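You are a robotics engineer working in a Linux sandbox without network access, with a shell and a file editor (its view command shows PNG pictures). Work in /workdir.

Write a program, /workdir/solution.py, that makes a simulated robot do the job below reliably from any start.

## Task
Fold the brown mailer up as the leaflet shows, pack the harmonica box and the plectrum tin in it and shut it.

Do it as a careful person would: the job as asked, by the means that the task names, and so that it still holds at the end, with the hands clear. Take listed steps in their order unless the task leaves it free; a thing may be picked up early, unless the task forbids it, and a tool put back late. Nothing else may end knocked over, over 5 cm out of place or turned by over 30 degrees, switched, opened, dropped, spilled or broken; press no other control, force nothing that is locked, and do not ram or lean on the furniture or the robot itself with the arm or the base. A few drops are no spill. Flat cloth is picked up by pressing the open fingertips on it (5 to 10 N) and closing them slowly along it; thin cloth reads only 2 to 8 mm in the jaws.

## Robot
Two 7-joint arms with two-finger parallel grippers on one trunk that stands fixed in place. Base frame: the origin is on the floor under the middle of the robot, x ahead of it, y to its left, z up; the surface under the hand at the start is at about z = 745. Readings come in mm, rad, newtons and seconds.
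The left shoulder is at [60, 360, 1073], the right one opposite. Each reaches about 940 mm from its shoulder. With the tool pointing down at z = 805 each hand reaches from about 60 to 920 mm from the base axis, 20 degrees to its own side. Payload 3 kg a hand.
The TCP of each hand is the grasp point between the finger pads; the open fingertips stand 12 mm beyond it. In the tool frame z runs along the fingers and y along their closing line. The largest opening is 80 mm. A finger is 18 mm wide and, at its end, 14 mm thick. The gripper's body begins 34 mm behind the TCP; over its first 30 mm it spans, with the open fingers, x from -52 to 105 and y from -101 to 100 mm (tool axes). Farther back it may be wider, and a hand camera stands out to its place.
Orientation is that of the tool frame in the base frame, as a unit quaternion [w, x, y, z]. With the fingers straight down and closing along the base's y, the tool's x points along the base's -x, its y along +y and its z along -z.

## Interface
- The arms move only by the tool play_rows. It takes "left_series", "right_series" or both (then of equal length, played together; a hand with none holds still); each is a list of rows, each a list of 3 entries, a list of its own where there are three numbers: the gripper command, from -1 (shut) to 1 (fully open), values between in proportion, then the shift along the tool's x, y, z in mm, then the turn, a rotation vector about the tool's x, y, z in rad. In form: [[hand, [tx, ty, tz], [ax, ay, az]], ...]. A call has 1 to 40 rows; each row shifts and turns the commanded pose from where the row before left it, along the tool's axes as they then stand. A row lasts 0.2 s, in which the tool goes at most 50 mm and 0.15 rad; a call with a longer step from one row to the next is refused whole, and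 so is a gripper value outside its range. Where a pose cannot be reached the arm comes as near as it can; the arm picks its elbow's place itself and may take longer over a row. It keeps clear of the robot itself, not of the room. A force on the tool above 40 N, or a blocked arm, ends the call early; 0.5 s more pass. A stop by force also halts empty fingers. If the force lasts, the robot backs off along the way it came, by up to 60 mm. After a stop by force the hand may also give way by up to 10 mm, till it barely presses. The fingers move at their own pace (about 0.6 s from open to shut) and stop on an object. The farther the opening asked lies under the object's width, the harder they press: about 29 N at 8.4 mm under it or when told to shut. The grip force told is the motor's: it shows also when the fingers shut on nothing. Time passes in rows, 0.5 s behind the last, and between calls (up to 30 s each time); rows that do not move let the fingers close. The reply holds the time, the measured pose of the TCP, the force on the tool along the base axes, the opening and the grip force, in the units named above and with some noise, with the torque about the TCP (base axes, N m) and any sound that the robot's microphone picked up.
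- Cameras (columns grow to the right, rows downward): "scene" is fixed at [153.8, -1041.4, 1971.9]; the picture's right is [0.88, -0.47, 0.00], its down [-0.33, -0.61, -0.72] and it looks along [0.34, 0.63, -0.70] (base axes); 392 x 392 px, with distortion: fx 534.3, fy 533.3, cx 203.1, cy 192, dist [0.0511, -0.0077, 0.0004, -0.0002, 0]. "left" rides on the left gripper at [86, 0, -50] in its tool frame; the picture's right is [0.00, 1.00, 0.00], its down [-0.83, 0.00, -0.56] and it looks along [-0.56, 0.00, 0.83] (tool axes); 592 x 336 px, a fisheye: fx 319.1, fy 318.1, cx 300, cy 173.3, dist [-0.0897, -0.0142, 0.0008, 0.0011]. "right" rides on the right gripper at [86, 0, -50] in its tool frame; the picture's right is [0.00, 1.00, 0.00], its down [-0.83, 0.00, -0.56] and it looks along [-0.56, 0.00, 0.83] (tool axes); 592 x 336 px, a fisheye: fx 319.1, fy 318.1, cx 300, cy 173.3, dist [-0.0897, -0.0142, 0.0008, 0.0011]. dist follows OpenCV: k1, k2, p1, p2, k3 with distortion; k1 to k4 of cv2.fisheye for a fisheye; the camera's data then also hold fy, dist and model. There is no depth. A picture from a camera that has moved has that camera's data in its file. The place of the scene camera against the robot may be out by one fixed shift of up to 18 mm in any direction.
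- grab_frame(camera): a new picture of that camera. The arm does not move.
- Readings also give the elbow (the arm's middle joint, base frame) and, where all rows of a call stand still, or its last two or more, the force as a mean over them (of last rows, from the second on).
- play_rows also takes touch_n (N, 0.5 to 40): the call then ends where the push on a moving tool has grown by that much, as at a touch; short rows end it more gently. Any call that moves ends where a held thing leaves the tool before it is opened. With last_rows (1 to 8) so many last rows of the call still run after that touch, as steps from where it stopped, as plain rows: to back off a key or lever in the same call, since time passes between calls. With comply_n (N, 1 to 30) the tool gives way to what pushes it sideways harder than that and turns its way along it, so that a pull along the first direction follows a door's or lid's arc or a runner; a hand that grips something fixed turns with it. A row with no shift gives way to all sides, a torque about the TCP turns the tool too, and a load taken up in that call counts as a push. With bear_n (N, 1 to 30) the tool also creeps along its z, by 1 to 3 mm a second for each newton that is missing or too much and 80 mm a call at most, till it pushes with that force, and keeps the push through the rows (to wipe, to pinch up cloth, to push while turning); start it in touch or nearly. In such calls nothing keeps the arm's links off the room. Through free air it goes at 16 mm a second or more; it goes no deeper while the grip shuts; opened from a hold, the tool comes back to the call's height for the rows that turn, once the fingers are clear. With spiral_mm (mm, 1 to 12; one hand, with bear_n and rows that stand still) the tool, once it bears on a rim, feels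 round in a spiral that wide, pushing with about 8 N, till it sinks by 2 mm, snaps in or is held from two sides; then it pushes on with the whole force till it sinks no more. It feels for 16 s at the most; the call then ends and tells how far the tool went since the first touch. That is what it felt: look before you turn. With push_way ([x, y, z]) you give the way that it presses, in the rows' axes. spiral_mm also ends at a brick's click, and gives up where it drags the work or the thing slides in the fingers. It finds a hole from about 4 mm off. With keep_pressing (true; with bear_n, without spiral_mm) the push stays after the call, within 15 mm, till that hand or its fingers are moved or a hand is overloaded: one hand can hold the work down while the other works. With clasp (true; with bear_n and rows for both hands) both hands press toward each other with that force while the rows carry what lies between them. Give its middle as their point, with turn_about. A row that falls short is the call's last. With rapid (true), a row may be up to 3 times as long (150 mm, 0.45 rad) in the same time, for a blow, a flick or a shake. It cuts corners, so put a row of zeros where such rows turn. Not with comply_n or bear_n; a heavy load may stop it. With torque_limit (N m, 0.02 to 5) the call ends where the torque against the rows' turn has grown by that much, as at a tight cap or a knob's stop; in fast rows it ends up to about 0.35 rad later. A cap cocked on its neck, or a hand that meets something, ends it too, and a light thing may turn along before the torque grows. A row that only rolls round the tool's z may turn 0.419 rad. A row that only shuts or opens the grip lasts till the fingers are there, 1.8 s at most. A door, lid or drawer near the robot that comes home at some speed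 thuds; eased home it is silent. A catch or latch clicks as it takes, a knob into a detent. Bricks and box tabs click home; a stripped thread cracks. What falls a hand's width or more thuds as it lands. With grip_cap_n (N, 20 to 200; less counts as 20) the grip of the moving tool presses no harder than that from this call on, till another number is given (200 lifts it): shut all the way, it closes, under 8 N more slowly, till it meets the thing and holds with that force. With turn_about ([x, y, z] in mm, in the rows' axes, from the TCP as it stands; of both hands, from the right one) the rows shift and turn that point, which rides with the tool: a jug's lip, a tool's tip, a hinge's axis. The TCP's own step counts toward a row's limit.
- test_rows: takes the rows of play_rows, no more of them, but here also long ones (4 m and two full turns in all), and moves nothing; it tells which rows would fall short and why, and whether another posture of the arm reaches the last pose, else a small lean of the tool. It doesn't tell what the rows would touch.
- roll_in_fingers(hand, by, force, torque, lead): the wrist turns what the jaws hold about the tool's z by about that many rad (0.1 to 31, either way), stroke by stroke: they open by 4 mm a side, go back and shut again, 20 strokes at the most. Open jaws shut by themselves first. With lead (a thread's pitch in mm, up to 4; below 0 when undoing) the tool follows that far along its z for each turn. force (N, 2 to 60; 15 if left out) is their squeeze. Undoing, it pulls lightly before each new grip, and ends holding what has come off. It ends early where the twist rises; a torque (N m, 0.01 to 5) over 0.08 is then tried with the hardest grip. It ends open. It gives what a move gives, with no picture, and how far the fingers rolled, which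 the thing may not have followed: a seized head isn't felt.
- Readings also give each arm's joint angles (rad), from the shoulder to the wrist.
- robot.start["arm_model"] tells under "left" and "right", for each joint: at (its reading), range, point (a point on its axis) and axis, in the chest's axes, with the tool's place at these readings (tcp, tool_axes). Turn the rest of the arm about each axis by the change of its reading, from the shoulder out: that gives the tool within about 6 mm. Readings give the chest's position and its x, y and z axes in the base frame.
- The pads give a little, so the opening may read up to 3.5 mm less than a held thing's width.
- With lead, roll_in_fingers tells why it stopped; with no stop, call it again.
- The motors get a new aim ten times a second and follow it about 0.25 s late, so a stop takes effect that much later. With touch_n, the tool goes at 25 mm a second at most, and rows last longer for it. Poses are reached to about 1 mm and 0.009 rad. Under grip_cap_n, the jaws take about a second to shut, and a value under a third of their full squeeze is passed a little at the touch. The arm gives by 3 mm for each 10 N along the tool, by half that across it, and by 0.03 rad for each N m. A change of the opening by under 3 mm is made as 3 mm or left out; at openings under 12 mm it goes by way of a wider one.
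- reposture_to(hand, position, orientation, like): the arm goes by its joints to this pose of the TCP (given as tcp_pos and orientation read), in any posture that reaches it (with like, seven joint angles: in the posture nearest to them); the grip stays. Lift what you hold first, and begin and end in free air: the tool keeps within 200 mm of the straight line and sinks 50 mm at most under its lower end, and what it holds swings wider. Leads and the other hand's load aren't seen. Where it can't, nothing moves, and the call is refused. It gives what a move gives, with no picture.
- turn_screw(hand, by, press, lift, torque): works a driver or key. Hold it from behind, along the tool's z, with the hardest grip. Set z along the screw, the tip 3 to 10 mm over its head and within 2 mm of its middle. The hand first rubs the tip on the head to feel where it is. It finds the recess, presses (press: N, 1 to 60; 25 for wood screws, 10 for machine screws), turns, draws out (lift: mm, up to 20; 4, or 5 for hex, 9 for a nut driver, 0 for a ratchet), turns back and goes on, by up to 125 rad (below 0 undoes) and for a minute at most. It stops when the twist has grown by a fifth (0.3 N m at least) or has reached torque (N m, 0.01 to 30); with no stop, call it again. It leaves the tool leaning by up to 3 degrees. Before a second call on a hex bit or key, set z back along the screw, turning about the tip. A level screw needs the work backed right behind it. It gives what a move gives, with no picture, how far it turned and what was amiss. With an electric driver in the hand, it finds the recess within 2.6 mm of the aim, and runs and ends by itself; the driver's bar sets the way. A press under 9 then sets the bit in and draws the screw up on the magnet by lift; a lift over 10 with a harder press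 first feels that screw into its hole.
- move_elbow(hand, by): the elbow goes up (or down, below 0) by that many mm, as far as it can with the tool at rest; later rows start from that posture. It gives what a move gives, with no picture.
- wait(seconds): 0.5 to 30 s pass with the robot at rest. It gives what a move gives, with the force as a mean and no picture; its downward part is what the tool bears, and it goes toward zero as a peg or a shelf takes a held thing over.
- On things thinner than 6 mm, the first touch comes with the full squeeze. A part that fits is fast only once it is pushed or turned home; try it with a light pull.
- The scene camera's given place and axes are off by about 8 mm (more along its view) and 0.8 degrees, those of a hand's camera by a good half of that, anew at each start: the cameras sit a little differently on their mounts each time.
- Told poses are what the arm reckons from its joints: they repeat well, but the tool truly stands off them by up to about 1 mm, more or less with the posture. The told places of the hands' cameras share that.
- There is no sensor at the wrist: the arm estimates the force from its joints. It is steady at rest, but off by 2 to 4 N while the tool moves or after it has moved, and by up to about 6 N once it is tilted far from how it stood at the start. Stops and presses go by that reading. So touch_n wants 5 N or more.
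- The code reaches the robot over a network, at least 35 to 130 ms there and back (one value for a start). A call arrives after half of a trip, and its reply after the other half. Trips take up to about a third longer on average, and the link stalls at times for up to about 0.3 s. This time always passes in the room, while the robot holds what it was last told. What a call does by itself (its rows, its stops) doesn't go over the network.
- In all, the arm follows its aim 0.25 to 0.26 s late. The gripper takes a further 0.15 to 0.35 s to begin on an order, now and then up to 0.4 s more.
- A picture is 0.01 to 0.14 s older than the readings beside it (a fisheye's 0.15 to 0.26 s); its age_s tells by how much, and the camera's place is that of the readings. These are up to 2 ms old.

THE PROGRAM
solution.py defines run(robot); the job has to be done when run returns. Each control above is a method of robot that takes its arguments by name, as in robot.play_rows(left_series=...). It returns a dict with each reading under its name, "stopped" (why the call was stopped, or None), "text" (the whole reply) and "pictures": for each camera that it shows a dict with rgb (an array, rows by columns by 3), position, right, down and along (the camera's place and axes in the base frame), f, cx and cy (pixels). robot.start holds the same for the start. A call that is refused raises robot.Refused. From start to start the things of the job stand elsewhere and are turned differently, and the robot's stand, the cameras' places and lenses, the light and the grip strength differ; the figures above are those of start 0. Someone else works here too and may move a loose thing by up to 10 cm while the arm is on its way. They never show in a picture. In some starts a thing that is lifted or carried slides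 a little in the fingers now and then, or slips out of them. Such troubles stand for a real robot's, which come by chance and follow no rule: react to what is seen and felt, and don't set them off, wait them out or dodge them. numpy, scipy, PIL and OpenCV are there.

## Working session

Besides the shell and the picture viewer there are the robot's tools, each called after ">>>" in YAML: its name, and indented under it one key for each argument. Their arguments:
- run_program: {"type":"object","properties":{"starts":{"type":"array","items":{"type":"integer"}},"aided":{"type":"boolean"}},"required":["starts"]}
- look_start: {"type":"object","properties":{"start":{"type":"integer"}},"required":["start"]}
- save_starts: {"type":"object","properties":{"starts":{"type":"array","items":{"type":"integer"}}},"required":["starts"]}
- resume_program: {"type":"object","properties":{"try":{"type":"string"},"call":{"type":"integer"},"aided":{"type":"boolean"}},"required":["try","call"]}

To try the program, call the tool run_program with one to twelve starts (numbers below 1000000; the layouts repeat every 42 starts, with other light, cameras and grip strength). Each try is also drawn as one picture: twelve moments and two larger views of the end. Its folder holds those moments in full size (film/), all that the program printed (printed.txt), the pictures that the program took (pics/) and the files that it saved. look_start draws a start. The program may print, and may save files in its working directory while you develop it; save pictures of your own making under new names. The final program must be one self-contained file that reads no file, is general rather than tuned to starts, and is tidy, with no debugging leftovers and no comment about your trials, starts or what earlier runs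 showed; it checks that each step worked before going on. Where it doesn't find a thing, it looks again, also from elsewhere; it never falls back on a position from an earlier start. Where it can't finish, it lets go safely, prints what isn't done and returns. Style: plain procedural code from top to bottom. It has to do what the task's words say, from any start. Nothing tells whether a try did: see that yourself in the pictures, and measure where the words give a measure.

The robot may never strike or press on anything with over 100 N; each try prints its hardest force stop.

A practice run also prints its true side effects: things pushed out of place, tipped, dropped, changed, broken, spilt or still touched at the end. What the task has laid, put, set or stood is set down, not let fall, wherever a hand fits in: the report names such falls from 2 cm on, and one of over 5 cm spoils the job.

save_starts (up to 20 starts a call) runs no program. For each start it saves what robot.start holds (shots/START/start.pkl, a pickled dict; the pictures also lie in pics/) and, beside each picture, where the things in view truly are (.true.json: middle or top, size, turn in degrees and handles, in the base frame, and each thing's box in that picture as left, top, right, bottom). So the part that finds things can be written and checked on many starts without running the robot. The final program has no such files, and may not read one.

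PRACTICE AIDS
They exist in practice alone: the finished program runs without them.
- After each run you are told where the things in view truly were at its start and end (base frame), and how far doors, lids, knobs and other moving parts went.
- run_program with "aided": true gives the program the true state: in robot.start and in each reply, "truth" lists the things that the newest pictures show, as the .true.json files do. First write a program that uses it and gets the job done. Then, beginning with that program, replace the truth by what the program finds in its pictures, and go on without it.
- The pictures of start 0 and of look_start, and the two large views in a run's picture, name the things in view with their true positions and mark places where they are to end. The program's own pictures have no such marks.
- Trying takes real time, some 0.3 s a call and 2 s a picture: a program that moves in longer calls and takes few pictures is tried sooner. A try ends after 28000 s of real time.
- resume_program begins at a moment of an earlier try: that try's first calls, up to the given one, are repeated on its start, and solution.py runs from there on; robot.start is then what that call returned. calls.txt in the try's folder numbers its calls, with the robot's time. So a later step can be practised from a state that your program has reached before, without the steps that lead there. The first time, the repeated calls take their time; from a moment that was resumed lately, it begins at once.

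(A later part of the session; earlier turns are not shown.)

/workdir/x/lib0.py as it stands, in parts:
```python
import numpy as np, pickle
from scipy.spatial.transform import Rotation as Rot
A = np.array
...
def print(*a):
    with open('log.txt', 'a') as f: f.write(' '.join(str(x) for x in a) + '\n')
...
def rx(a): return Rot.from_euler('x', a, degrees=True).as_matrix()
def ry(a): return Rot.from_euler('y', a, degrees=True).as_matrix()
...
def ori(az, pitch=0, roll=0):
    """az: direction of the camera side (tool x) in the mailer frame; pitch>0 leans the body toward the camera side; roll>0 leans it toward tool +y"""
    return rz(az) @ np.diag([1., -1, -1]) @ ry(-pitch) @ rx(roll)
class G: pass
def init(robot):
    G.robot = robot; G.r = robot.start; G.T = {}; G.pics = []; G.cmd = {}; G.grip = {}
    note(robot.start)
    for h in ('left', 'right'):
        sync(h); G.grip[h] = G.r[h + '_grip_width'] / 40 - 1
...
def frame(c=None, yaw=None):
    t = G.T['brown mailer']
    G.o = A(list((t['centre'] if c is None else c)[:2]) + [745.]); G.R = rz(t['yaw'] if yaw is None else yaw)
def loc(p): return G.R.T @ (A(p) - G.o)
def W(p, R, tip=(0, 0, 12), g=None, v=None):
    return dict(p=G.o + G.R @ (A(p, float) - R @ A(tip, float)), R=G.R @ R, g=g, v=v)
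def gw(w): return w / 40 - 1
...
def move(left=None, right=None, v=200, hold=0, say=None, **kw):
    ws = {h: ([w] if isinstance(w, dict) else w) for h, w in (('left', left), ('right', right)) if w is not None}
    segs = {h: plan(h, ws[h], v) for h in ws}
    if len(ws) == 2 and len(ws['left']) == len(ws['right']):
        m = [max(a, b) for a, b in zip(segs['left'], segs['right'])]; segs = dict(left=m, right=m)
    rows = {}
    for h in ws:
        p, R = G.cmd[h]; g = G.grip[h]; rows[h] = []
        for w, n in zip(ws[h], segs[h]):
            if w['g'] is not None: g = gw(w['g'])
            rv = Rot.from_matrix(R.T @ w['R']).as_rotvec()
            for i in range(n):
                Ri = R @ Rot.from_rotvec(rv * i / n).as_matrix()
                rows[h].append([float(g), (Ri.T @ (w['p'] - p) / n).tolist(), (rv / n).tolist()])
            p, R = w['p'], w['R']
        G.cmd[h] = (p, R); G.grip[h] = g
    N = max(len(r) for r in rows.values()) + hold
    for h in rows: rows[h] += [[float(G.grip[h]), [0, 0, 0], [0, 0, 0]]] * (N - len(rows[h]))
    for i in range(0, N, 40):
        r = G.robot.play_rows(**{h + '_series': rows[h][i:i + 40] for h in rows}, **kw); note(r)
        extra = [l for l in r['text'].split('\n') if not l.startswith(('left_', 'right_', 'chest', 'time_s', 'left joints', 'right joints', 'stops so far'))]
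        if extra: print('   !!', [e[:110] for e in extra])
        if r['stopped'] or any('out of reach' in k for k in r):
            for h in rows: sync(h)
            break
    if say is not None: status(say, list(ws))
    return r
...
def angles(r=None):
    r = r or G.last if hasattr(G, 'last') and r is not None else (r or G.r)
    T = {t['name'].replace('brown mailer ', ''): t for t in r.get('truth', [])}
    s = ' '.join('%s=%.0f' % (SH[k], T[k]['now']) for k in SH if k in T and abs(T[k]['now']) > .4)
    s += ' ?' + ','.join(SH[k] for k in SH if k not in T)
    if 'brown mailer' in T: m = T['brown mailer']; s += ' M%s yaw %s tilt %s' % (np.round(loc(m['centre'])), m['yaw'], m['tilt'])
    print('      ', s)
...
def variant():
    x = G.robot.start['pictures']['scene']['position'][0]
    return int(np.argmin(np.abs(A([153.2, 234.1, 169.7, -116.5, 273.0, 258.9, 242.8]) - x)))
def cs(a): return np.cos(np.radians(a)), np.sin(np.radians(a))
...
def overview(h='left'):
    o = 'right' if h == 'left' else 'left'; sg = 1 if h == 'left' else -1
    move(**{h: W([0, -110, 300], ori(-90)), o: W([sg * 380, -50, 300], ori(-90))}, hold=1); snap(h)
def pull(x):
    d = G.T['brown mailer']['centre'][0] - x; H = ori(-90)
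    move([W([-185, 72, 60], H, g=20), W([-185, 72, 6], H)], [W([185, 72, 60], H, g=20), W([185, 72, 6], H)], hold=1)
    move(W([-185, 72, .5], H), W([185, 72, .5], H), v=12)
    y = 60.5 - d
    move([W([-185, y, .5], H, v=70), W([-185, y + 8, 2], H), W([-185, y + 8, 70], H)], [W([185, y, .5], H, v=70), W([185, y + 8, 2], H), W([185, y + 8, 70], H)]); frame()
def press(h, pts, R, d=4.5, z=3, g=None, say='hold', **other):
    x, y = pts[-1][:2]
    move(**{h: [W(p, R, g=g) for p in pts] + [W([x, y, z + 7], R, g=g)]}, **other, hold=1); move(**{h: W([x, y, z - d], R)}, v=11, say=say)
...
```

```bash
cd /workdir; ./lg
```

```text
== /workdir/runs/017_start198
L180 [0.307, 0.321, 0.281, 2.283, -0.173, 0.557, -0.85] [219.8, 285.0, 1348.0]
{'stopped': None, 'text': 'right hand would fall short: row 31, 32, 33, 34, 35, 36, 37, 38, 39 (row 31: the arm would meet the other arm; short by 9.0 mm and 0.0 rad; no clear posture reaches the last pose from here; it does with the tool turned by [0.524, 0.0, 0.0] rad about the base axes)', 'right hand would fall short': 'row 31, 32, 33, 34, 35, 36, 37, 38, 39 (row 31: the arm would meet the other arm; short by 9.0 mm and 0.0 rad; no clear posture reaches the last pose from here; it does with the tool turned by [0.524, 0.0, 0.0] rad about the base axes)', 'pictures': {}}
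 R0 (0,100):90 (-60,100):70 (-120,100):100 (60,100):60 (120,100):40 (0,160):90 (0,220):90
 R0p25 (0,100):20 (-60,100):-? (-120,100):10 (60,100):-? (120,100):-? (0,160):50 (0,220):60
 R0p50 (0,100):-? (-60,100):-? (-120,100):-? (60,100):-? (120,100):-? (0,160):-? (0,220):30
 R-90 (0,100):90 (-60,100):70 (-120,100):100 (60,100):60 (120,100):50 (0,160):140 (0,220):140
 R-90r-30 (0,100):-? (-60,100):-? (-120,100):-? (60,100):-? (120,100):-? (0,160):100 (0,220):100
 R-45 (0,100):90 (-60,100):80 (-120,100):100 (60,100):60 (120,100):50 (0,160):90 (0,220):100
L180p25 [0.045, 0.325, 0.525, 2.388, 0.723, 0.316, -1.716] [226.9, 310.9, 1350.0]
 R0 (0,100):50 (-60,100):80 (-120,100):70 (60,100):20 (120,100):-? (0,160):50 (0,220):60
 R0p25 (0,100):-? (-60,100):-? (-120,100):-? (60,100):-? (120,100):-? (0,160):-? (0,220):10
 R0p50 (0,100):-? (-60,100):-? (-120,100):-? (60,100):-? (120,100):-? (0,160):-? (0,220):-?
 R-90 (0,100):50 (-60,100):80 (-120,100):70 (60,100):30 (120,100):-? (0,160):80 (0,220):70
 R-90r-30 (0,100):-? (-60,100):-? (-120,100):-? (60,100):-? (120,100):-? (0,160):20 (0,220):40
 R-45 (0,100):50 (-60,100):80 (-120,100):70 (60,100):30 (120,100):-? (0,160):90 (0,220):120
L-90 [0.422, 0.312, 0.168, 2.288, -0.098, 0.545, 0.667] [213.9, 276.0, 1348.9]
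 R0 (0,100):90 (-60,100):80 (-120,100):100 (60,100):60 (120,100):40 (0,160):100 (0,220):90
 R0p25 (0,100):10 (-60,100):-? (-120,100):10 (60,100):-? (120,100):-? (0,160):60 (0,220):60
 R0p50 (0,100):-? (-60,100):-? (-120,100):-? (60,100):-? (120,100):-? (0,160):-? (0,220):30
 R-90 (0,100):90 (-60,100):80 (-120,100):100 (60,100):60 (120,100):50 (0,160):140 (0,220):140
 R-90r-30 (0,100):-? (-60,100):-? (-120,100):-? (60,100):-? (120,100):-? (0,160):100 (0,220):100
 R-45 (0,100):90 (-60,100):80 (-120,100):100 (60,100):60 (120,100):50 (0,160):100 (0,220):110
 !! ['right hand out of reach, approached as far as the arm can: row 16 (row 16: the arm would meet the other arm; s']
 30.1 real | r tip[41.2 0.8 99.8] err[0. 0. 0.] F[7.2 0.1 1.3] w79.9
time_s: 30.1
left_tcp_pos: [500.3, 62.4, 856.7]
left_orientation: [0.004, 0.707, 0.707, -0.003]
left_wrist_force: [-1.0, 7.3, -0.1]
left_wrist_torque: [-0.3, -0.11, -0.17]
left_grip_width: 79.9
left_gripper_force: 0.0
left_joint angles: [0.264, 0.321, 0.316, 2.292, -0.176, 0.543, -0.855]
left_elbow: [222.0, 290.0, 1347.7]
right_tcp_pos: [500.9, -41.2, 856.8]
right_orientation: [-0.001, -0.706, 0.708, 0.003]
right_wrist_force: [0.1, -7.2, 1.3]
right_wrist_torque: [0.55, 0.02, -0.03]
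right_grip_width: 79.9
right_gripper_force: 0.1
right_joint angles: [0.143, 0.375, 0.468, 2.238, -0.291, 0.588, -0.742]
right_elbow: [237.0, -297.2, 1339.7]
right hand out of reach, approached as far as the arm can: row 16 (row 16: the arm would meet the other arm; short by 19.0 mm and 0.0 rad)
right joints allow a turn about the tool's z of: [0.0, -3.316]
chest position: [-0.0, -0.1, 1073.0]
chest axes: [[1.0, 0.0001, 0.0], [-0.0001, 1.0, 0.0], [0.0, 0.0, 1.0]]
```

```bash
cd /workdir
python3 - <<'E'
s=open('/workdir/x/lib0.py').read()
s=s.replace("""def W(p, R, tip=(0, 0, 12), g=None, v=None):
""","""G.sg = 1
def W(p, R, tip=(0, 0, 12), g=None, v=None):
    if G.sg < 0:
        p = A(p, float) * [-1, 1, 1]; R = np.diag([-1., 1, 1]) @ R @ np.diag([1., -1, 1]); tip = A(tip, float) * [1, -1, 1]
""")
s=s.replace("""    ws = {h: ([w]""","""    if G.sg < 0: left, right = right, left
    ws = {h: ([w]""")
s=s.replace("[e[:110] for e in extra]","[re.sub('out of reach, approached as far as the arm can|the arm would|\\(1 is at the shoulder.*?\\)', '', e)[:100] for e in extra]").replace("import numpy as np, pickle","import numpy as np, pickle, re")
s=s[:s.index('def pull(x):')]+'''def shove(x):
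    d = x - G.T['brown mailer']['centre'][0]; H = ori(-90); s = 1 if d < 0 else -1
    def both(y, z, v=None): return [W([k * 185, y, z], H, g=20, v=v) for k in (-1, 1)]
    def go(*ps, **kw): move([p[0] for p in ps], [p[1] for p in ps], **kw)
    go(both(s * 70, 60), both(s * 70, 6), hold=1); y = s * 60.5 + d
    go(both(s * 70, .6, 12), both(y, .6, 80), both(y + s * 8, 2), both(y + s * 8, 70)); frame()
'''+s[s.index('def press('):]
open('/workdir/x/lib0.py','w').write(s)
E
cat > x/e5.py <<'E'
def back1():
    H = ori(-90)
    def side(t, x=60, dz=0, v=None):
        c, s = cs(t); return W([x, 56.5 + 191 * c - 10.5 * s, 191 * s + 10.5 * c + dz], rx(t * .65) @ ori(-90, 0, -42), (0, -40, 12), g=80, v=v)
    move([W([-20, -108, 70], H, g=40), W([-20, -108, 8], H), W([-20, -108, -7, ], H, v=30)], [W([200, 200, 120], H), side(0, 90, 40), side(0, 90, 6)], hold=1, say='seesaw'); angles()
    move(right=[side(0, 84, v=20), side(0, 60, v=50)], say='under')
    move([W([-20, -108, 8], H, v=50), W([-20, -108, 30], H)]); angles()
    press('left', [[-55, -10, 30]], ori(-110, 15), g=30, d=3)
    for ts in ((5, 10, 20), (30, 45, 60), (72, 84)):
        move(right=[side(t, v=120) for t in ts], say='up'); angles()
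    move(right=[side(60), side(40), side(25), side(22, 100), side(22, 150, 40)], hold=1); angles()
def front1(top):
    def arc(a, r=55, v=None): return W([60, -56.5 - r * cs(a)[0], r * cs(a)[1]], ori(0, 0, 33), (0, 40, 12), g=80, v=v)
    move(right=[W([200, -30, 130], ori(0)), arc(50, 130), arc(-5, 80), arc(-7)], say='under')
    move(right=[arc(a, v=70) for a in np.linspace(5, top, 7)], say='F'); angles()
    move(right=[arc(a) for a in np.linspace(top, top * .3, 4)] + [arc(top * .3, 80), arc(50, 150)]); angles()
def back2(top):
    def far(t, r=212, v=None):
        c, s = cs(t); lean = np.interp(t, [25, 80, 170], [17, 0, -35])
        return W([40, 56.5 + r * c, 1.5 + r * s], ori(0, 0, -lean), (0, -40, 12), g=80, v=v)
    press('left', [[-180, 0, 80]], ori(180, 20), g=70, d=3, right=[W([200, 200, 190], ori(0)), far(40, 275), far(27, 250)])
    move(right=far(25), v=80); angles()
    for ts in ((35, 50, 65), (80, 95, 110), (125, 140, 155), (top,)):
        move(right=[far(t, v=150) for t in ts], say='to %d' % ts[-1]); angles()
    move(right=[far(t) for t in (150, 130, 110, 90, 70)] + [far(70, 260)], hold=1); angles()
def backear():
    R = ori(-90, 30)
    def I(x, y, z=32, v=None): return W([x, y, z], R, (0, 46.6, 12), g=80, v=v)
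    move(right=[W([270, 150, 260], ori(-45)), W([270, 20, 150], ori(-90)), I(150, 20, 60), I(150, 40)])
    move(right=I(150, 106), v=80, say='push wing'); angles()
    move(right=I(124, 106), v=60); angles()
    for ps in (((122, 75), (120, 50)), ((112, 32), (98, 24)), ((75, 24), (58, 32)), ((50, 45), (48, 55)), ((48, 68),)):
        move(right=[I(*p) for p in ps], v=70, say='ear'); angles()
    move(right=[I(48, 35), I(48, 20, 90), I(170, 20, 100)], v=120, hold=1); angles()
def front2():
    def F(t, g, r=42, x=-50, p=0, v=None):
        c, s = cs(t); return W([x, -56.5 - r * c, 1.5 + r * s], rx(90 - t) @ ori(180, p), g=g, v=v)
    move([W([-150, -100, 130], ori(180)), F(58, 40, 100), F(58, 40, v=80)], [W([250, -60, 130], ori(0))])
    move(F(58, 0), hold=4, say='grip'); angles()
    move([F(t, 0) for t in (70, 90, 110, 129)], v=120, hold=1, say='over'); angles()
    move([F(t, 0) for t in (110, 90, 70)], v=150); move(F(70, 16), hold=3); angles()
    move([F(70, 16, 38, -60, 20), F(70, 0, 38, -60, 20)], v=80, hold=4); move(F(90, 0, 38, -60, 20), v=120, say='regrip'); angles()
def frontear():
    R = ori(0, 15)
    def I(x, y, z=31, g=50, v=None): return W([x, y, z], R, (0, -25, 12), g=g, v=v)
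    move(right=[I(140, -95, 100), I(118, -92)])
    move(right=[I(118, -60), I(112, -40), I(98, -30), I(80, -30), I(60, -33)], v=70, hold=1, say='ear'); angles()
    move(right=I(60, -30, g=2), hold=5, say='pinch'); angles()
    move(right=[I(60, -30, g=70)], hold=3); angles()
    move(right=[I(60, -30, 90, g=70), I(200, -30, 120, g=70)]); angles()
def roll():
    P = G.cmd['left']
    def tilt(a, v=None):
        c = G.o + G.R @ A([-88, 0, 0.]); Q = G.R @ ry(-a) @ G.R.T
        return dict(p=c + Q @ (P[0] - c) + [0, 0, a * .6], R=Q @ P[1], g=None, v=v)
    def O(t, r=119, dz=0, v=None):
        c, s = cs(t); return W([88 + r * c, -15, r * s + 10 * c + dz], ori(-90, 0, -np.interp(t, [0, 45, 90], [41, 38, 20])), (0, -40, 12), g=80, v=v)
    move(right=[W([260, -15, 130], ori(-90)), O(0, 150, 60), O(0, 150, 6)]); move(tilt(6, 40), hold=1, say='tilt'); angles()
    move(right=[O(0, 144, v=20), O(0, v=50)], say='under')
    move(tilt(0, 40), say='untilt'); angles()
    for ts in ((10, 20, 35), (50, 70, 85)):
        move(right=[O(t, v=100) for t in ts], hold=1, say='up'); angles()
    move(right=[O(60), O(40), O(38, 150)], hold=1); angles()
    g = 42
    def I(x, z, lean, v=None): return W([x, -10, z], ori(-90, 0, -lean), (0, g / 2 + 13.2, 12), g=g, v=v)
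    def arc(t): c, s = cs(t); return I(88 + 130 * c + 4, 1.5 + 130 * s - 20, 25)
    move(right=[I(205, 130, 25), I(200, 66, 25)])
    move(right=[arc(t) for t in (42, 55, 70, 85, 92)], v=80, hold=1, say='outer'); angles()
    def over(f, r=43): c, s = cs(f); return I(85 - r * s + 2 * c, 66 + r * c + 2 * s, np.interp(f, [0, 90], [25, 10]))
    for fs in ((15, 30, 45), (60, 75, 90)):
        move(right=[over(f) for f in fs], v=60, hold=1, say='over'); angles()
    def C(z, g, x=None, v=None): return W([89.5 - g / 2 + 1 if x is None else x, -10, z], ori(-90), g=g, v=v)
    move(right=[C(52, 42), C(40, 42)], v=40, hold=1, say='down'); angles()
    move(right=[C(25, 42)], v=40, hold=1, say='down'); angles()
    move(right=[C(25, 34), C(25, 26), C(25, 18)], v=20, hold=2, say='close'); angles()
    move(right=[C(25, 12, 84.8), C(25, 0, 84.8)], v=20, hold=5, say='pinch'); angles()
    move(right=C(25, 30, 84.8), hold=3); angles()
    move(right=[C(100, 30, 84.8), W([200, 0, 150], ori(-90))]); angles()
    move(dict(p=P[0], R=P[1], g=30, v=None), hold=4); angles()
def run(robot):
    init(robot); frame(); V = variant(); print('variant', V)
    overview()
    if V == 4:
        shove(347); back1(); move(W([-55, -10, 80], ori(-110, 15)), W([200, 0, 150], ori(-90))); frame(); shove(460); back2(170); backear()
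    if V == 1:
        shove(325)
        press('left', [[-100, 20, 80], [-60, 25, 40]], ori(-90), g=10, d=3)
        for a in (-30, -60, -90):
            def arc(a): c, s = cs(a); return W([70, -56.5 - 52 * c + 2 * s, 1.5 + 52 * s + 2 * c], ori(-90, 0, -20), (0, -14, 12), g=2)
            move(right=[arc(50), arc(10)] + [arc(b) for b in np.linspace(0, a, 4)], v=100, hold=1, say='to %d' % a); angles()
            move(right=[arc(b) for b in np.linspace(a, 10, 4)], v=100, hold=1); angles()
    if V == 0:
        shove(347); press('left', [[-55, -10, 60]], ori(-110, 15), g=30, d=3); 
        move(W([-55, -10, 60], ori(-110, 15))); press('left', [[-100, 20, 100], [-60, 20, 60]], ori(180, 10), g=30, d=3); front1(110)
        move([W([-60, 20, 100], ori(180, 10)), W([-185, -60, 100], ori(-90))], [W([185, -60, 130], ori(-90))]); frame(); shove(490); front2(); frontear(); roll()
E
sed -i "s/shove(347); press('left', \[\[-55, -10, 60\]\], ori(-110, 15), g=30, d=3); $/shove(347)/; s/move(W(\[-55, -10, 60\], ori(-110, 15))); press/press/" x/e5.py; tail -4 x/e5.py
./mk x/lib0.py x/e5.py; python3 -m py_compile solution.py
```

```text
    if V == 0:
        shove(347)
        press('left', [[-100, 20, 100], [-60, 20, 60]], ori(180, 10), g=30, d=3); front1(110)
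        move([W([-60, 20, 100], ori(180, 10)), W([-185, -60, 100], ori(-90))], [W([185, -60, 130], ori(-90))]); frame(); shove(490); front2(); frontear(); roll()
solution.py:65: SyntaxWarning: invalid escape sequence '\('
  if extra: print('   !!', [re.sub('out of reach, approached as far as the arm can|the arm would|\(1 is at the shoulder.*?\)', '', e)[:100] for e in extra])
```

>>> run_program:
  starts: [30,72,198]
  aided: true

```text
start 30: the program ran to its end; ended at 95 s after 42 calls; force stops 1, the hardest at 40 N; side effects: none; picture: runs/018_start30/film.png
truly, at the start (base frame, mm): brown mailer middle [469.0, 6.0, 746.0], turned -92.0 degrees; harmonica box middle [598.0, 214.0, 756.0], turned -112.0 degrees; brown mailer inside top [473.0, 6.0, 748.0], turned -92.0 degrees; plectrum tin middle [643.0, -279.0, 754.0], turned -165.0 degrees; reel table middle [465.0, -420.0, 752.0], turned -90.0 degrees; brown mailer right inner wall middle [462.0, -183.0, 746.0], turned to 0.0 degrees (shut 90.0, open 0.0); empty reel middle [590.0, -452.0, 750.0], turned -90.0 degrees; brown mailer right wall top middle [463.0, -149.0, 746.0], turned to -0.0 degrees (shut 90.0, open 0.0); brown mailer left inner wall middle [475.0, 195.0, 746.0], turned to 0.0 degrees (shut 90.0, open 0.0); brown mailer right back ear middle [552.0, -107.0, 746.0], turned to 0.0 degrees (shut 90.0, open 0.0); reel nut middle [390.0, -405.0, 752.0], turned -90.0 degrees; brown mailer left wall top middle [474.0, 161.0, 746.0], turned to 0.0 degrees (shut 90.0, open 0.0); brown mailer right outer wall middle [465.0, -114.0, 746.0], turned to -0.0 degrees (shut 90.0, open 0.0); brown mailer right lid wing middle [640.0, -100.0, 746.0], turned to 0.0 degrees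 (shut 90.0, open 0.0); guide roller middle [475.0, -500.0, 754.0], turned -90.0 degrees; brown mailer left back ear middle [559.0, 113.0, 746.0], turned to 0.0 degrees (shut 90.0, open 0.0)
truly, at the end (base frame, mm): brown mailer middle [391.0, 23.0, 747.0], turned -82.0 degrees; harmonica box middle [609.0, 216.0, 756.0], turned -102.0 degrees; brown mailer inside top [395.0, 24.0, 748.0], turned -82.0 degrees; plectrum tin middle [643.0, -279.0, 754.0], turned -165.0 degrees; brown mailer left front ear middle [293.0, 120.0, 759.0], turned to 1.3 degrees (shut 90.0, open 0.0); brown mailer front wall middle [307.0, 11.0, 759.0], turned to 22.7 degrees (shut 90.0, open 0.0); brown mailer right outer wall middle [408.0, -96.0, 747.0], turned to 0.0 degrees (shut 90.0, open 0.0); brown mailer right front ear middle [323.0, -97.0, 758.0], turned to 0.0 degrees (shut 90.0, open 0.0); brown mailer left outer wall middle [375.0, 142.0, 747.0], turned to 0.0 degrees (shut 90.0, open 0.0); brown mailer right wall top middle [413.0, -130.0, 747.0], turned to -0.0 degrees (shut 90.0, open 0.0); brown mailer left wall top middle [370.0, 177.0, 747.0], turned to -0.0 degrees (shut 90.0, open 0.0); brown mailer right inner wall middle [418.0, -164.0, 747.0], turned to 0.0 degrees (shut 90.0, open 0.0); brown mailer right back ear middle [493.0, -74.0, 747.0], turned to 0.0 degrees (shut 90.0, open 0.0); brown mailer left inner wall middle [365.0, 210.0, 747.0], turned to 0.0 degrees (shut 90.0, open 0.0); brown mailer back wall middle [479.0, 36.0, 747.0], turned to -0.0 degrees (shut 90.0, open 0.0); brown mailer left back ear middle [462.0, 144.0, 747.0], turned to 1.3 degrees (shut 90.0, open 0.0)
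truly, parts that move: brown mailer right inner wall turns from 90 (shut) to 0 (open) degrees: 0 at the start, 0 to 0.1 on the way, 0 at the end; brown mailer right wall top turns from 90 (shut) to 0 (open) degrees: -0 at the start, -0 to 0.1 on the way, -0 at the end; brown mailer left inner wall turns from 90 (shut) to 0 (open) degrees: 0 at the start, 0 to 0 on the way, 0 at the end; brown mailer right back ear turns from 90 (shut) to 0 (open) degrees: 0 at the start, 0 to 0 on the way, 0 at the end; brown mailer left wall top turns from 90 (shut) to 0 (open) degrees: 0 at the start, 0 to 0 on the way, -0 at the end; brown mailer right outer wall turns from 90 (shut) to 0 (open) degrees: -0 at the start, -0.1 to 0.1 on the way, 0 at the end; brown mailer right lid wing turns from 90 (shut) to 0 (open) degrees: 0 at the start, 0 to 0 on the way, 0 at the end; brown mailer left back ear turns from 90 (shut) to 0 (open) degrees: 0 at the start, 0 to 1.6 on the way, 1.3 at the end
solution.py:65: SyntaxWarning: invalid escape sequence '\('
  if extra: print('   !!', [re.sub('out of reach, approached as far as the arm can|the arm would|\(1 is at the shoulder.*?\)', '', e)[:100] for e in extra])

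start 72: the program ran to its end; ended at 28 s after 12 calls; force stops 0; side effects: band mailer is still touched; picture: runs/018_start72/film.png
truly, at the start (base frame, mm): brown mailer middle [469.0, 6.0, 746.0], turned -92.0 degrees; harmonica box middle [598.0, 214.0, 756.0], turned -112.0 degrees; brown mailer inside top [473.0, 6.0, 748.0], turned -92.0 degrees; plectrum tin middle [643.0, -279.0, 754.0], turned -165.0 degrees; brown mailer left lid wing middle [647.0, 100.0, 746.0], turned to 0.0 degrees (shut 90.0, open 0.0); brown mailer right inner wall middle [462.0, -183.0, 746.0], turned to 0.0 degrees (shut 90.0, open 0.0); brown mailer left back ear middle [559.0, 113.0, 746.0], turned to 0.0 degrees (shut 90.0, open 0.0); brown mailer right back ear middle [552.0, -107.0, 746.0], turned to 0.0 degrees (shut 90.0, open 0.0); brown mailer right wall top middle [463.0, -149.0, 746.0], turned to -0.0 degrees (shut 90.0, open 0.0); brown mailer right lid wing middle [640.0, -100.0, 746.0], turned to 0.0 degrees (shut 90.0, open 0.0); brown mailer right outer wall middle [465.0, -114.0, 746.0], turned to -0.0 degrees (shut 90.0, open 0.0); brown mailer left inner wall middle [475.0, 195.0, 746.0], turned to 0.0 degrees (shut 90.0, open 0.0); reel table middle [465.0, -420.0, 752.0], turned -90.0 degrees; leaflet middle [850.0, 29.0, 878.0], turned -91.0 degrees; brown mailer left wall top middle [474.0, 161.0, 746.0], turned to 0.0 degrees (shut 90.0, open 0.0); empty reel middle [590.0, -452.0, 750.0], turned -90.0 degrees
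truly, at the end (base frame, mm): brown mailer middle [332.0, 11.0, 746.0], turned -88.0 degrees; harmonica box middle [598.0, 214.0, 756.0], turned -112.0 degrees; brown mailer inside top [336.0, 11.0, 748.0], turned -88.0 degrees; plectrum tin middle [643.0, -279.0, 754.0], turned -165.0 degrees; brown mailer left outer wall middle [328.0, 131.0, 747.0], turned to 0.0 degrees (shut 90.0, open 0.0); brown mailer front wall middle [252.0, 8.0, 726.0], turned to -41.0 degrees (shut 90.0, open 0.0); brown mailer left back ear middle [415.0, 124.0, 747.0], turned to 0.0 degrees (shut 90.0, open 0.0); brown mailer right front ear middle [256.0, -102.0, 727.0], turned to 1.4 degrees (shut 90.0, open 0.0); brown mailer back wall middle [420.0, 14.0, 747.0], turned to 0.0 degrees (shut 90.0, open 0.0); brown mailer left wall top middle [326.0, 166.0, 747.0], turned to -0.0 degrees (shut 90.0, open 0.0); brown mailer left front ear middle [249.0, 118.0, 727.0], turned to 0.0 degrees (shut 90.0, open 0.0); brown mailer left inner wall middle [325.0, 200.0, 747.0], turned to 0.0 degrees (shut 90.0, open 0.0); brown mailer right outer wall middle [336.0, -109.0, 747.0], turned to 0.0 degrees (shut 90.0, open 0.0); brown mailer left lid wing middle [503.0, 117.0, 747.0], turned to 0.0 degrees (shut 90.0, open 0.0); brown mailer right wall top middle [338.0, -144.0, 747.0], turned to 0.0 degrees (shut 90.0, open 0.0); brown mailer lid middle [506.0, 17.0, 747.0], turned to -0.0 degrees (shut 90.0, open 0.0)
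truly, parts that move: brown mailer left lid wing turns from 90 (shut) to 0 (open) degrees: 0 at the start, 0 to 0 on the way, 0 at the end; brown mailer right inner wall turns from 90 (shut) to 0 (open) degrees: 0 at the start, 0 to 0 on the way, 0 at the end; brown mailer left back ear turns from 90 (shut) to 0 (open) degrees: 0 at the start, 0 to 0 on the way, 0 at the end; brown mailer right back ear turns from 90 (shut) to 0 (open) degrees: 0 at the start, 0 to 0 on the way, 0 at the end; brown mailer right wall top turns from 90 (shut) to 0 (open) degrees: -0 at the start, -0 to -0 on the way, 0 at the end; brown mailer right lid wing turns from 90 (shut) to 0 (open) degrees: 0 at the start, 0 to 0 on the way, 0 at the end; brown mailer right outer wall turns from 90 (shut) to 0 (open) degrees: -0 at the start, -0 to -0 on the way, 0 at the end; brown mailer left inner wall turns from 90 (shut) to 0 (open) degrees: 0 at the start, 0 to 0 on the way, 0 at the end
solution.py:65: SyntaxWarning: invalid escape sequence '\('
  if extra: print('   !!', [re.sub('out of reach, approached as far as the arm can|the arm would|\(1 is at the shoulder.*?\)', '', e)[:100] for e in extra])

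start 198: the program ran to its end; ended at 93 s after 35 calls; force stops 4, the hardest at 61 N; side effects: band mailer left inner is still touched; picture: runs/018_start198/film.png
truly, at the start (base frame, mm): brown mailer middle [469.0, 6.0, 746.0], turned -92.0 degrees; harmonica box middle [598.0, 214.0, 756.0], turned -112.0 degrees; brown mailer inside top [473.0, 6.0, 748.0], turned -92.0 degrees; plectrum tin middle [643.0, -279.0, 754.0], turned -165.0 degrees; brown mailer right inner wall middle [462.0, -183.0, 746.0], turned to 0.0 degrees (shut 90.0, open 0.0); brown mailer left lid wing middle [647.0, 100.0, 746.0], turned to 0.0 degrees (shut 90.0, open 0.0); brown mailer right wall top middle [463.0, -149.0, 746.0], turned to -0.0 degrees (shut 90.0, open 0.0); brown mailer left back ear middle [559.0, 113.0, 746.0], turned to 0.0 degrees (shut 90.0, open 0.0); brown mailer right outer wall middle [465.0, -114.0, 746.0], turned to -0.0 degrees (shut 90.0, open 0.0); brown mailer left inner wall middle [475.0, 195.0, 746.0], turned to 0.0 degrees (shut 90.0, open 0.0); reel nut middle [390.0, -405.0, 752.0], turned -90.0 degrees; brown mailer left wall top middle [474.0, 161.0, 746.0], turned to 0.0 degrees (shut 90.0, open 0.0); reel table middle [465.0, -420.0, 752.0], turned -90.0 degrees; brown mailer right front ear middle [378.0, -101.0, 746.0], turned to -0.0 degrees (shut 90.0, open 0.0); brown mailer left outer wall middle [473.0, 126.0, 746.0], turned to -0.0 degrees (shut 90.0, open 0.0); brown mailer right back ear middle [552.0, -107.0, 746.0], turned to 0.0 degrees (shut 90.0, open 0.0)
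truly, at the end (base frame, mm): brown mailer middle [383.0, -31.0, 747.0], turned -105.0 degrees; harmonica box middle [598.0, 214.0, 756.0], turned -112.0 degrees; brown mailer inside top [387.0, -32.0, 748.0], turned -105.0 degrees; plectrum tin middle [643.0, -279.0, 754.0], turned -165.0 degrees; brown mailer left inner wall middle [433.0, 151.0, 747.0], turned to -0.1 degrees (shut 90.0, open 0.0); brown mailer left wall top middle [424.0, 118.0, 747.0], turned to -0.1 degrees (shut 90.0, open 0.0); brown mailer left front ear middle [328.0, 98.0, 747.0], turned to 0.6 degrees (shut 90.0, open 0.0); brown mailer right inner wall middle [333.0, -214.0, 747.0], turned to -0.0 degrees (shut 90.0, open 0.0); brown mailer right wall top middle [342.0, -181.0, 747.0], turned to 0.0 degrees (shut 90.0, open 0.0); brown mailer left outer wall middle [415.0, 85.0, 747.0], turned to 0.1 degrees (shut 90.0, open 0.0); brown mailer right outer wall middle [352.0, -147.0, 747.0], turned to 0.0 degrees (shut 90.0, open 0.0); brown mailer right back ear middle [434.0, -159.0, 762.0], turned to 0.0 degrees (shut 90.0, open 0.0); brown mailer right front ear middle [271.0, -114.0, 747.0], turned to 0.8 degrees (shut 90.0, open 0.0); brown mailer right lid wing middle [509.0, -169.0, 808.0], turned to 0.0 degrees (shut 90.0, open 0.0); brown mailer left back ear middle [491.0, 53.0, 762.0], turned to 0.0 degrees (shut 90.0, open 0.0); brown mailer back wall middle [464.0, -53.0, 763.0], turned to 31.2 degrees (shut 90.0, open 0.0)
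truly, parts that move: brown mailer right inner wall turns from 90 (shut) to 0 (open) degrees: 0 at the start, 0 to 0 on the way, -0 at the end; brown mailer left lid wing turns from 90 (shut) to 0 (open) degrees: 0 at the start, 0 to 0 on the way, 0 at the end; brown mailer right wall top turns from 90 (shut) to 0 (open) degrees: -0 at the start, -0 to -0 on the way, 0 at the end; brown mailer left back ear turns from 90 (shut) to 0 (open) degrees: 0 at the start, 0 to 0 on the way, 0 at the end; brown mailer right outer wall turns from 90 (shut) to 0 (open) degrees: -0 at the start, -0 to -0 on the way, 0 at the end; brown mailer left inner wall turns from 90 (shut) to 0 (open) degrees: 0 at the start, -0.2 to 0 on the way, -0.1 at the end; brown mailer left wall top turns from 90 (shut) to 0 (open) degrees: 0 at the start, -0.1 to 0 on the way, -0.1 at the end; brown mailer right front ear turns from 90 (shut) to 0 (open) degrees: -0 at the start, -0 to 0.8 on the way, 0.8 at the end
solution.py:65: SyntaxWarning: invalid escape sequence '\('
  if extra: print('   !!', [re.sub('out of reach, approached as far as the arm can|the arm would|\(1 is at the shoulder.*?\)', '', e)[:100] for e in extra])
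```

```bash
cd /workdir; ./lg
```

```text
== /workdir/runs/018_start198
variant 4 >> M[0. 0. 1.] yaw -92.0
 14.9 seesaw | l tip[-19.3 -106.3 -7.1] err[0.8 1.7 -0.1] F[-1.5 0.5 2.5] w39.8 | r tip[59.8 247.8 43. ] err[-0.5 0.3 -0.3] F[0.8 0.4 1. ] w79.7 >> F=-6 B=-2 L=-1 M[0. -3. 18.] yaw -92.0 tilt 13
 16.6 under | r tip[30.2 248. 37.1] err[-0.1 0.5 -0.2] F[2.6 0.1 1.5] w79.7 >> F=-1 M[-1. -1. 7.] yaw -92.0 tilt 5
 22.2 hold | l tip[-54.6 -9.6 4.9] err[0.4 0.5 4.9] F[-2.5 -1.1 17. ] w30.0
 23.6 up | r tip[30.7 226.4 101.4] err[0.4 0. 0.1] F[3.5 2.2 1.7] w79.9 >> B=20 lfe=1 L=11 M[-1. -1. 1.] yaw -92.0
 26.7 up | r tip[31.1 126.3 191.1] err[0.8 0.3 -0.4] F[4. 2.1 1.6] w79.9 >> B=60 lfe=1 L=11 M[-1. -1. 2.] yaw -91.0
 28.8 up | r tip[30.8 44.4 205.3] err[0.5 0.2 -1.2] F[4.8 1.9 1.3] w79.9 >> B=86 lfe=1 lo=1 L=9 M[-1. -1. 2.] yaw -92.0 >> B=35 lfe=1 lo=1 L=1 M[-1. -1. 1.] yaw -91.0
 !! ['stopped in row 6 (right hand): the force on the tool passed its limit at 41 N (the readings are from']
 !! ['stopped in row 2 (right hand): the force on the tool passed its limit at 50 N (the readings are from']
 64.7 hold | l tip[-180. -1. 3.2] err[0. -1.1 3.2] F[-2.6 -6.1 19.1] w70.1
 !! ['stopped in row 2 (right hand): the force on the tool passed its limit at 61 N (the readings are from'] >> F=0 B=31 lfe=1 M[41. 32. 2.] yaw -106.0
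 !! ['stopped in row 2 (right hand): the force on the tool passed its limit at 42 N (the readings are from']
 66.6 to 65 | r tip[187.3 -68.6 1. ] err[0. 0. 0.] F[-0. -7.9 2.1] w28.8 >> F=0 B=31 lfe=1 rfe=1 M[38. 31. 2.] yaw -106.0
 70.6 to 110 | r tip[40.9 -57.7 192.4] err[1. -2.6 -0.3] F[1. 0.4 -0.4] w79.7 >> F=0 B=31 lfe=1 rfe=1 M[39. 34. 2.] yaw -105.0
 72.3 to 155 | r tip[42.9 -172.3 70. ] err[2.9 -1.8 -1.7] F[2.1 -0. 1.5] w79.7 >> F=0 B=31 lfe=1 rfe=1 M[39. 34. 2.] yaw -105.0
 !! ["right hand : row 2 (row 2: meet the robot's body; short by 17.0 mm and 0.035 rad)"]
 73.3 to 170 | r tip[42.3 -182.8 30.3] err[0. 0. 0.] F[0.7 -0.5 0.9] w79.7 >> F=0 B=31 lfe=1 rfe=1 M[39. 34. 2.] yaw -105.0 >> F=0 B=31 lfe=1 M[39. 34. 2.] yaw -105.0
 82.2 push wing | r tip[196.8 105.6 30.6] err[0.3 -0.4 -1.4] F[1.2 -0.3 0.9] w79.7 >> B=31 lfe=1 M[39. 34. 2.] yaw -105.0 >> B=31 lfe=1 rfe=1 M[39. 34. 2.] yaw -105.0
 84.9 ear | r tip[167.2 50.1 31.2] err[0.6 0.1 -0.8] F[0.7 0.5 0.9] w79.7 >> B=31 lfe=1 rfe=1 M[39. 34. 2.] yaw -105.0
 86.3 ear | r tip[144.4 23.8 32.1] err[-0.2 -0.1 0.1] F[1.1 -0. 0.4] w79.7 >> F=0 B=31 lfe=1 rfe=1 M[39. 34. 2.] yaw -105.0
 87.7 ear | r tip[104.9 31.9 31.7] err[0.3 -0.1 -0.3] F[1.2 -1.3 0.6] w79.7 >> F=0 B=31 lfe=1 rfe=1 M[39. 34. 2.] yaw -105.0
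 88.9 ear | r tip[95.1 55.4 31.4] err[0.4 0.5 -0.6] F[1.1 -1.2 0.6] w79.7 >> F=0 B=31 lfe=1 rfe=1 M[39. 34. 2.] yaw -105.0
 89.7 ear | r tip[94.4 68.4 31.4] err[-0.2 0.5 -0.6] F[0.5 -1.2 0.5] w79.7 >> F=0 B=31 lfe=1 rfe=1 M[39. 34. 2.] yaw -105.0 >> B=31 lfe=1 rfe=1 M[39. 34. 2.] yaw -105.0

solution.py:65: SyntaxWarning: invalid escape sequence '\('
  if extra: print('   !!', [re.sub('out of reach, approached as far as the arm can|the arm would|\(1 is at the shoulder.*?\)', '', e)[:100] for e in extra])

== /workdir/runs/018_start30
variant 0 >> M[0. 0. 1.] yaw -92.0
 15.0 hold | l tip[-60.6 20.3 4.8] err[-0.6 0.3 4.8] F[-2.2 -1. 13.4] w29.6
 20.2 under | r tip[60.3 -79. 14.2] err[0.2 -1.5 -0.9] F[-1.8 -1.9 -0.9] w80.0
 23.4 F | r tip[63.1 -7.8 72.9] err[3. -3.5 -0.4] F[9.3 -12.3 0. ] w80.0 >> F=61 lfe=1 lbe=2 lo=2 M[-8. 30. 4.] yaw -79.0 tilt 2 >> F=30 lfe=1 lbe=1 lo=1 lw=1 M[-7. 27. 1.] yaw -79.0
 !! ['stopped in row 5 (right hand): the force on the tool passed its limit at 40 N (the readings are from']
 40.0 grip | l tip[-51.1 -77.7 36.5] err[-1.1 1.1 -0.6] F[0.1 2.3 -1.3] w0.0 >> F=23 lfe=1 lbe=1 M[5. 21. 2.] yaw -82.0
 43.0 over | l tip[-51.6 -29.3 33.7] err[-1.5 0.8 -0.5] F[0.1 0.7 0.7] w0.0 >> F=23 lfe=1 lbe=1 M[5. 21. 2.] yaw -82.0 >> F=23 lfe=1 lbe=1 M[5. 21. 2.] yaw -82.0
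 52.8 regrip | l tip[-61. -55.2 38.7] err[-1. 1.4 -0.8] F[-0.3 2.5 1.5] w0.0 >> F=23 lfe=1 lbe=1 M[4. 20. 2.] yaw -82.0
 59.1 ear | r tip[60.2 -57.9 30.8] err[0.2 0.1 -0.2] F[0.6 0.4 -0.8] w50.2 >> F=23 lfe=1 lbe=1 M[4. 20. 2.] yaw -82.0
 60.9 pinch | r tip[60.4 -54.3 30.7] err[0.3 0.7 -0.3] F[0.8 0.2 -1.8] w2.0 >> F=23 lfe=1 lbe=1 M[4. 20. 2.] yaw -82.0 >> F=23 lfe=1 lbe=1 M[4. 20. 2.] yaw -82.0 >> F=23 lfe=1 lbe=1 M[4. 20. 2.] yaw -82.0
 71.0 tilt | l tip[-65.6 -55.5 44.7] err[-1.3 1.1 -1.1] F[0.8 1.6 1.8] w0.0 >> F=23 lfe=1 lbe=1 M[4. 20. 2.] yaw -82.0
 72.8 under | r tip[177.5 -14.5 37.1] err[0.6 0.5 0.9] F[1.2 -0.4 1.7] w79.7
 73.8 untilt | l tip[-61.1 -55.3 39.1] err[-1.1 1.2 -0.4] F[-1.7 2.4 1.6] w0.0 >> F=23 lfe=1 lbe=1 M[-4. 19. 2.] yaw -82.0
 75.8 up | r tip[154.1 -14.2 101.1] err[-0.2 0.7 -0.3] F[-0.8 -0.3 -0.3] w80.0 >> F=23 lfe=1 lbe=1 M[-4. 18. 2.] yaw -82.0
 78.0 up | r tip[61.4 -15.3 133.8] err[0.1 -0.3 -0.6] F[-0.4 -0.4 -0.3] w80.0 >> F=23 lfe=1 lbe=1 M[-4. 18. 2.] yaw -82.0 >> F=23 lfe=1 lbe=1 M[-4. 18. 2.] yaw -82.0
 84.2 outer | r tip[118.6 -9.8 96.9] err[0.2 0.3 -0. ] F[-0.6 0.2 -0.1] w41.9 >> F=23 lfe=1 lbe=1 M[-4. 18. 2.] yaw -82.0
 85.7 over | r tip[88.9 -10.1 87.7] err[0.3 -0.1 0.1] F[-1.1 0.4 -0.3] w41.9 >> F=23 lfe=1 lbe=1 M[-4. 18. 2.] yaw -82.0
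 !! ['right hand : row 1 (row 1: meet the other arm; short by 8.0 mm and 0.035 rad)']
 86.5 over | r tip[87.7 -9.9 85.3] err[0. 0. 0.] F[0.2 -0.2 -0.7] w41.9 >> F=23 lfe=1 lbe=1 M[-4. 18. 2.] yaw -82.0
 !! ['right hand : row 1 (row 1: meet the other arm; short by 7.0 mm and 0.052 rad)']
 87.3 down | r tip[87.6 -10. 85.4] err[0. 0. 0.] F[0. -0.3 -0.7] w41.9 >> F=23 lfe=1 lbe=1 M[-4. 18. 2.] yaw -82.0
 !! ['right hand : row 1 (row 1: meet the other arm; short by 8.0 mm and 0.035 rad)']
 88.1 down | r tip[87.6 -10. 85.4] err[0. 0. 0.] F[-0.1 -0.3 -0.7] w41.9 >> F=23 lfe=1 lbe=1 M[-4. 18. 2.] yaw -82.0
 !! ['right hand : row 1 (row 1: meet the other arm; short by 3.0 mm and 0.017 rad)']
 89.4 close | r tip[87.6 -10. 85.4] err[0. 0. 0.] F[-0.1 -0.3 -0.8] w33.9 >> F=23 lfe=1 lbe=1 M[-4. 18. 2.] yaw -82.0
 !! ['right hand : row 1 (row 1: meet the other arm; short by 4.0 mm and 0.017 rad)']
 90.7 pinch | r tip[87.6 -10. 85.4] err[0. 0. 0.] F[-0.1 -0.4 -0.7] w12.0 >> F=23 lfe=1 lbe=1 M[-4. 18. 2.] yaw -82.0
 !! ['right hand : row 1 (row 1: meet the other arm; short by 20.0 mm and 0.105 rad)'] >> F=23 lfe=1 lbe=1 M[-4. 18. 2.] yaw -82.0
 !! ['right hand : row 1 (row 1: meet the other arm; short by 5.0 mm and 0.105 rad)'] >> F=23 lfe=1 lbe=1 M[-4. 18. 2.] yaw -82.0 >> F=23 lfe=1 lbe=1 M[-4. 18. 2.] yaw -82.0

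solution.py:65: SyntaxWarning: invalid escape sequence '\('
  if extra: print('   !!', [re.sub('out of reach, approached as far as the arm can|the arm would|\(1 is at the shoulder.*?\)', '', e)[:100] for e in extra])

== /workdir/runs/018_start72
variant 1 >> M[0. 0. 1.] yaw -92.0
 12.8 hold | l tip[-60.9 24.8 2.8] err[-0.9 -0.2 2.8] F[-1.2 -1.6 8.8] w10.1
 17.0 to -30 | r tip[56.4 -102.7 -16.3] err[-0.5 -0.2 1.7] F[1.1 0.4 8.4] w1.6 >> F=-32 M[0. 0. 1.] yaw -92.0 >> F=-13 M[0. 0. 1.] yaw -92.0
 !! ['right hand : row 7 (row 7: joint 6 at its end ; short by 4.0 mm and 0.0 rad)']
 20.5 to -60 | r tip[56.7 -99.3 -20.8] err[0. 0. 0.] F[1.5 -2. 9.4] w1.6 >> F=-40 M[0. 0. 1.] yaw -92.0 >> F=-30 M[-0. 1. 1.] yaw -91.0
 25.8 to -90 | r tip[56.9 -63.1 -45.6] err[-0. -4.7 0.1] F[-1. -16.2 9.4] w1.6 >> F=-82 rfe=1 M[-0. 7. 1.] yaw -88.0 >> F=-41 rfe=1 M[-0. 7. 1.] yaw -88.0

solution.py:65: SyntaxWarning: invalid escape sequence '\('
  if extra: print('   !!', [re.sub('out of reach, approached as far as the arm can|the arm would|\(1 is at the shoulder.*?\)', '', e)[:100] for e in extra])
```

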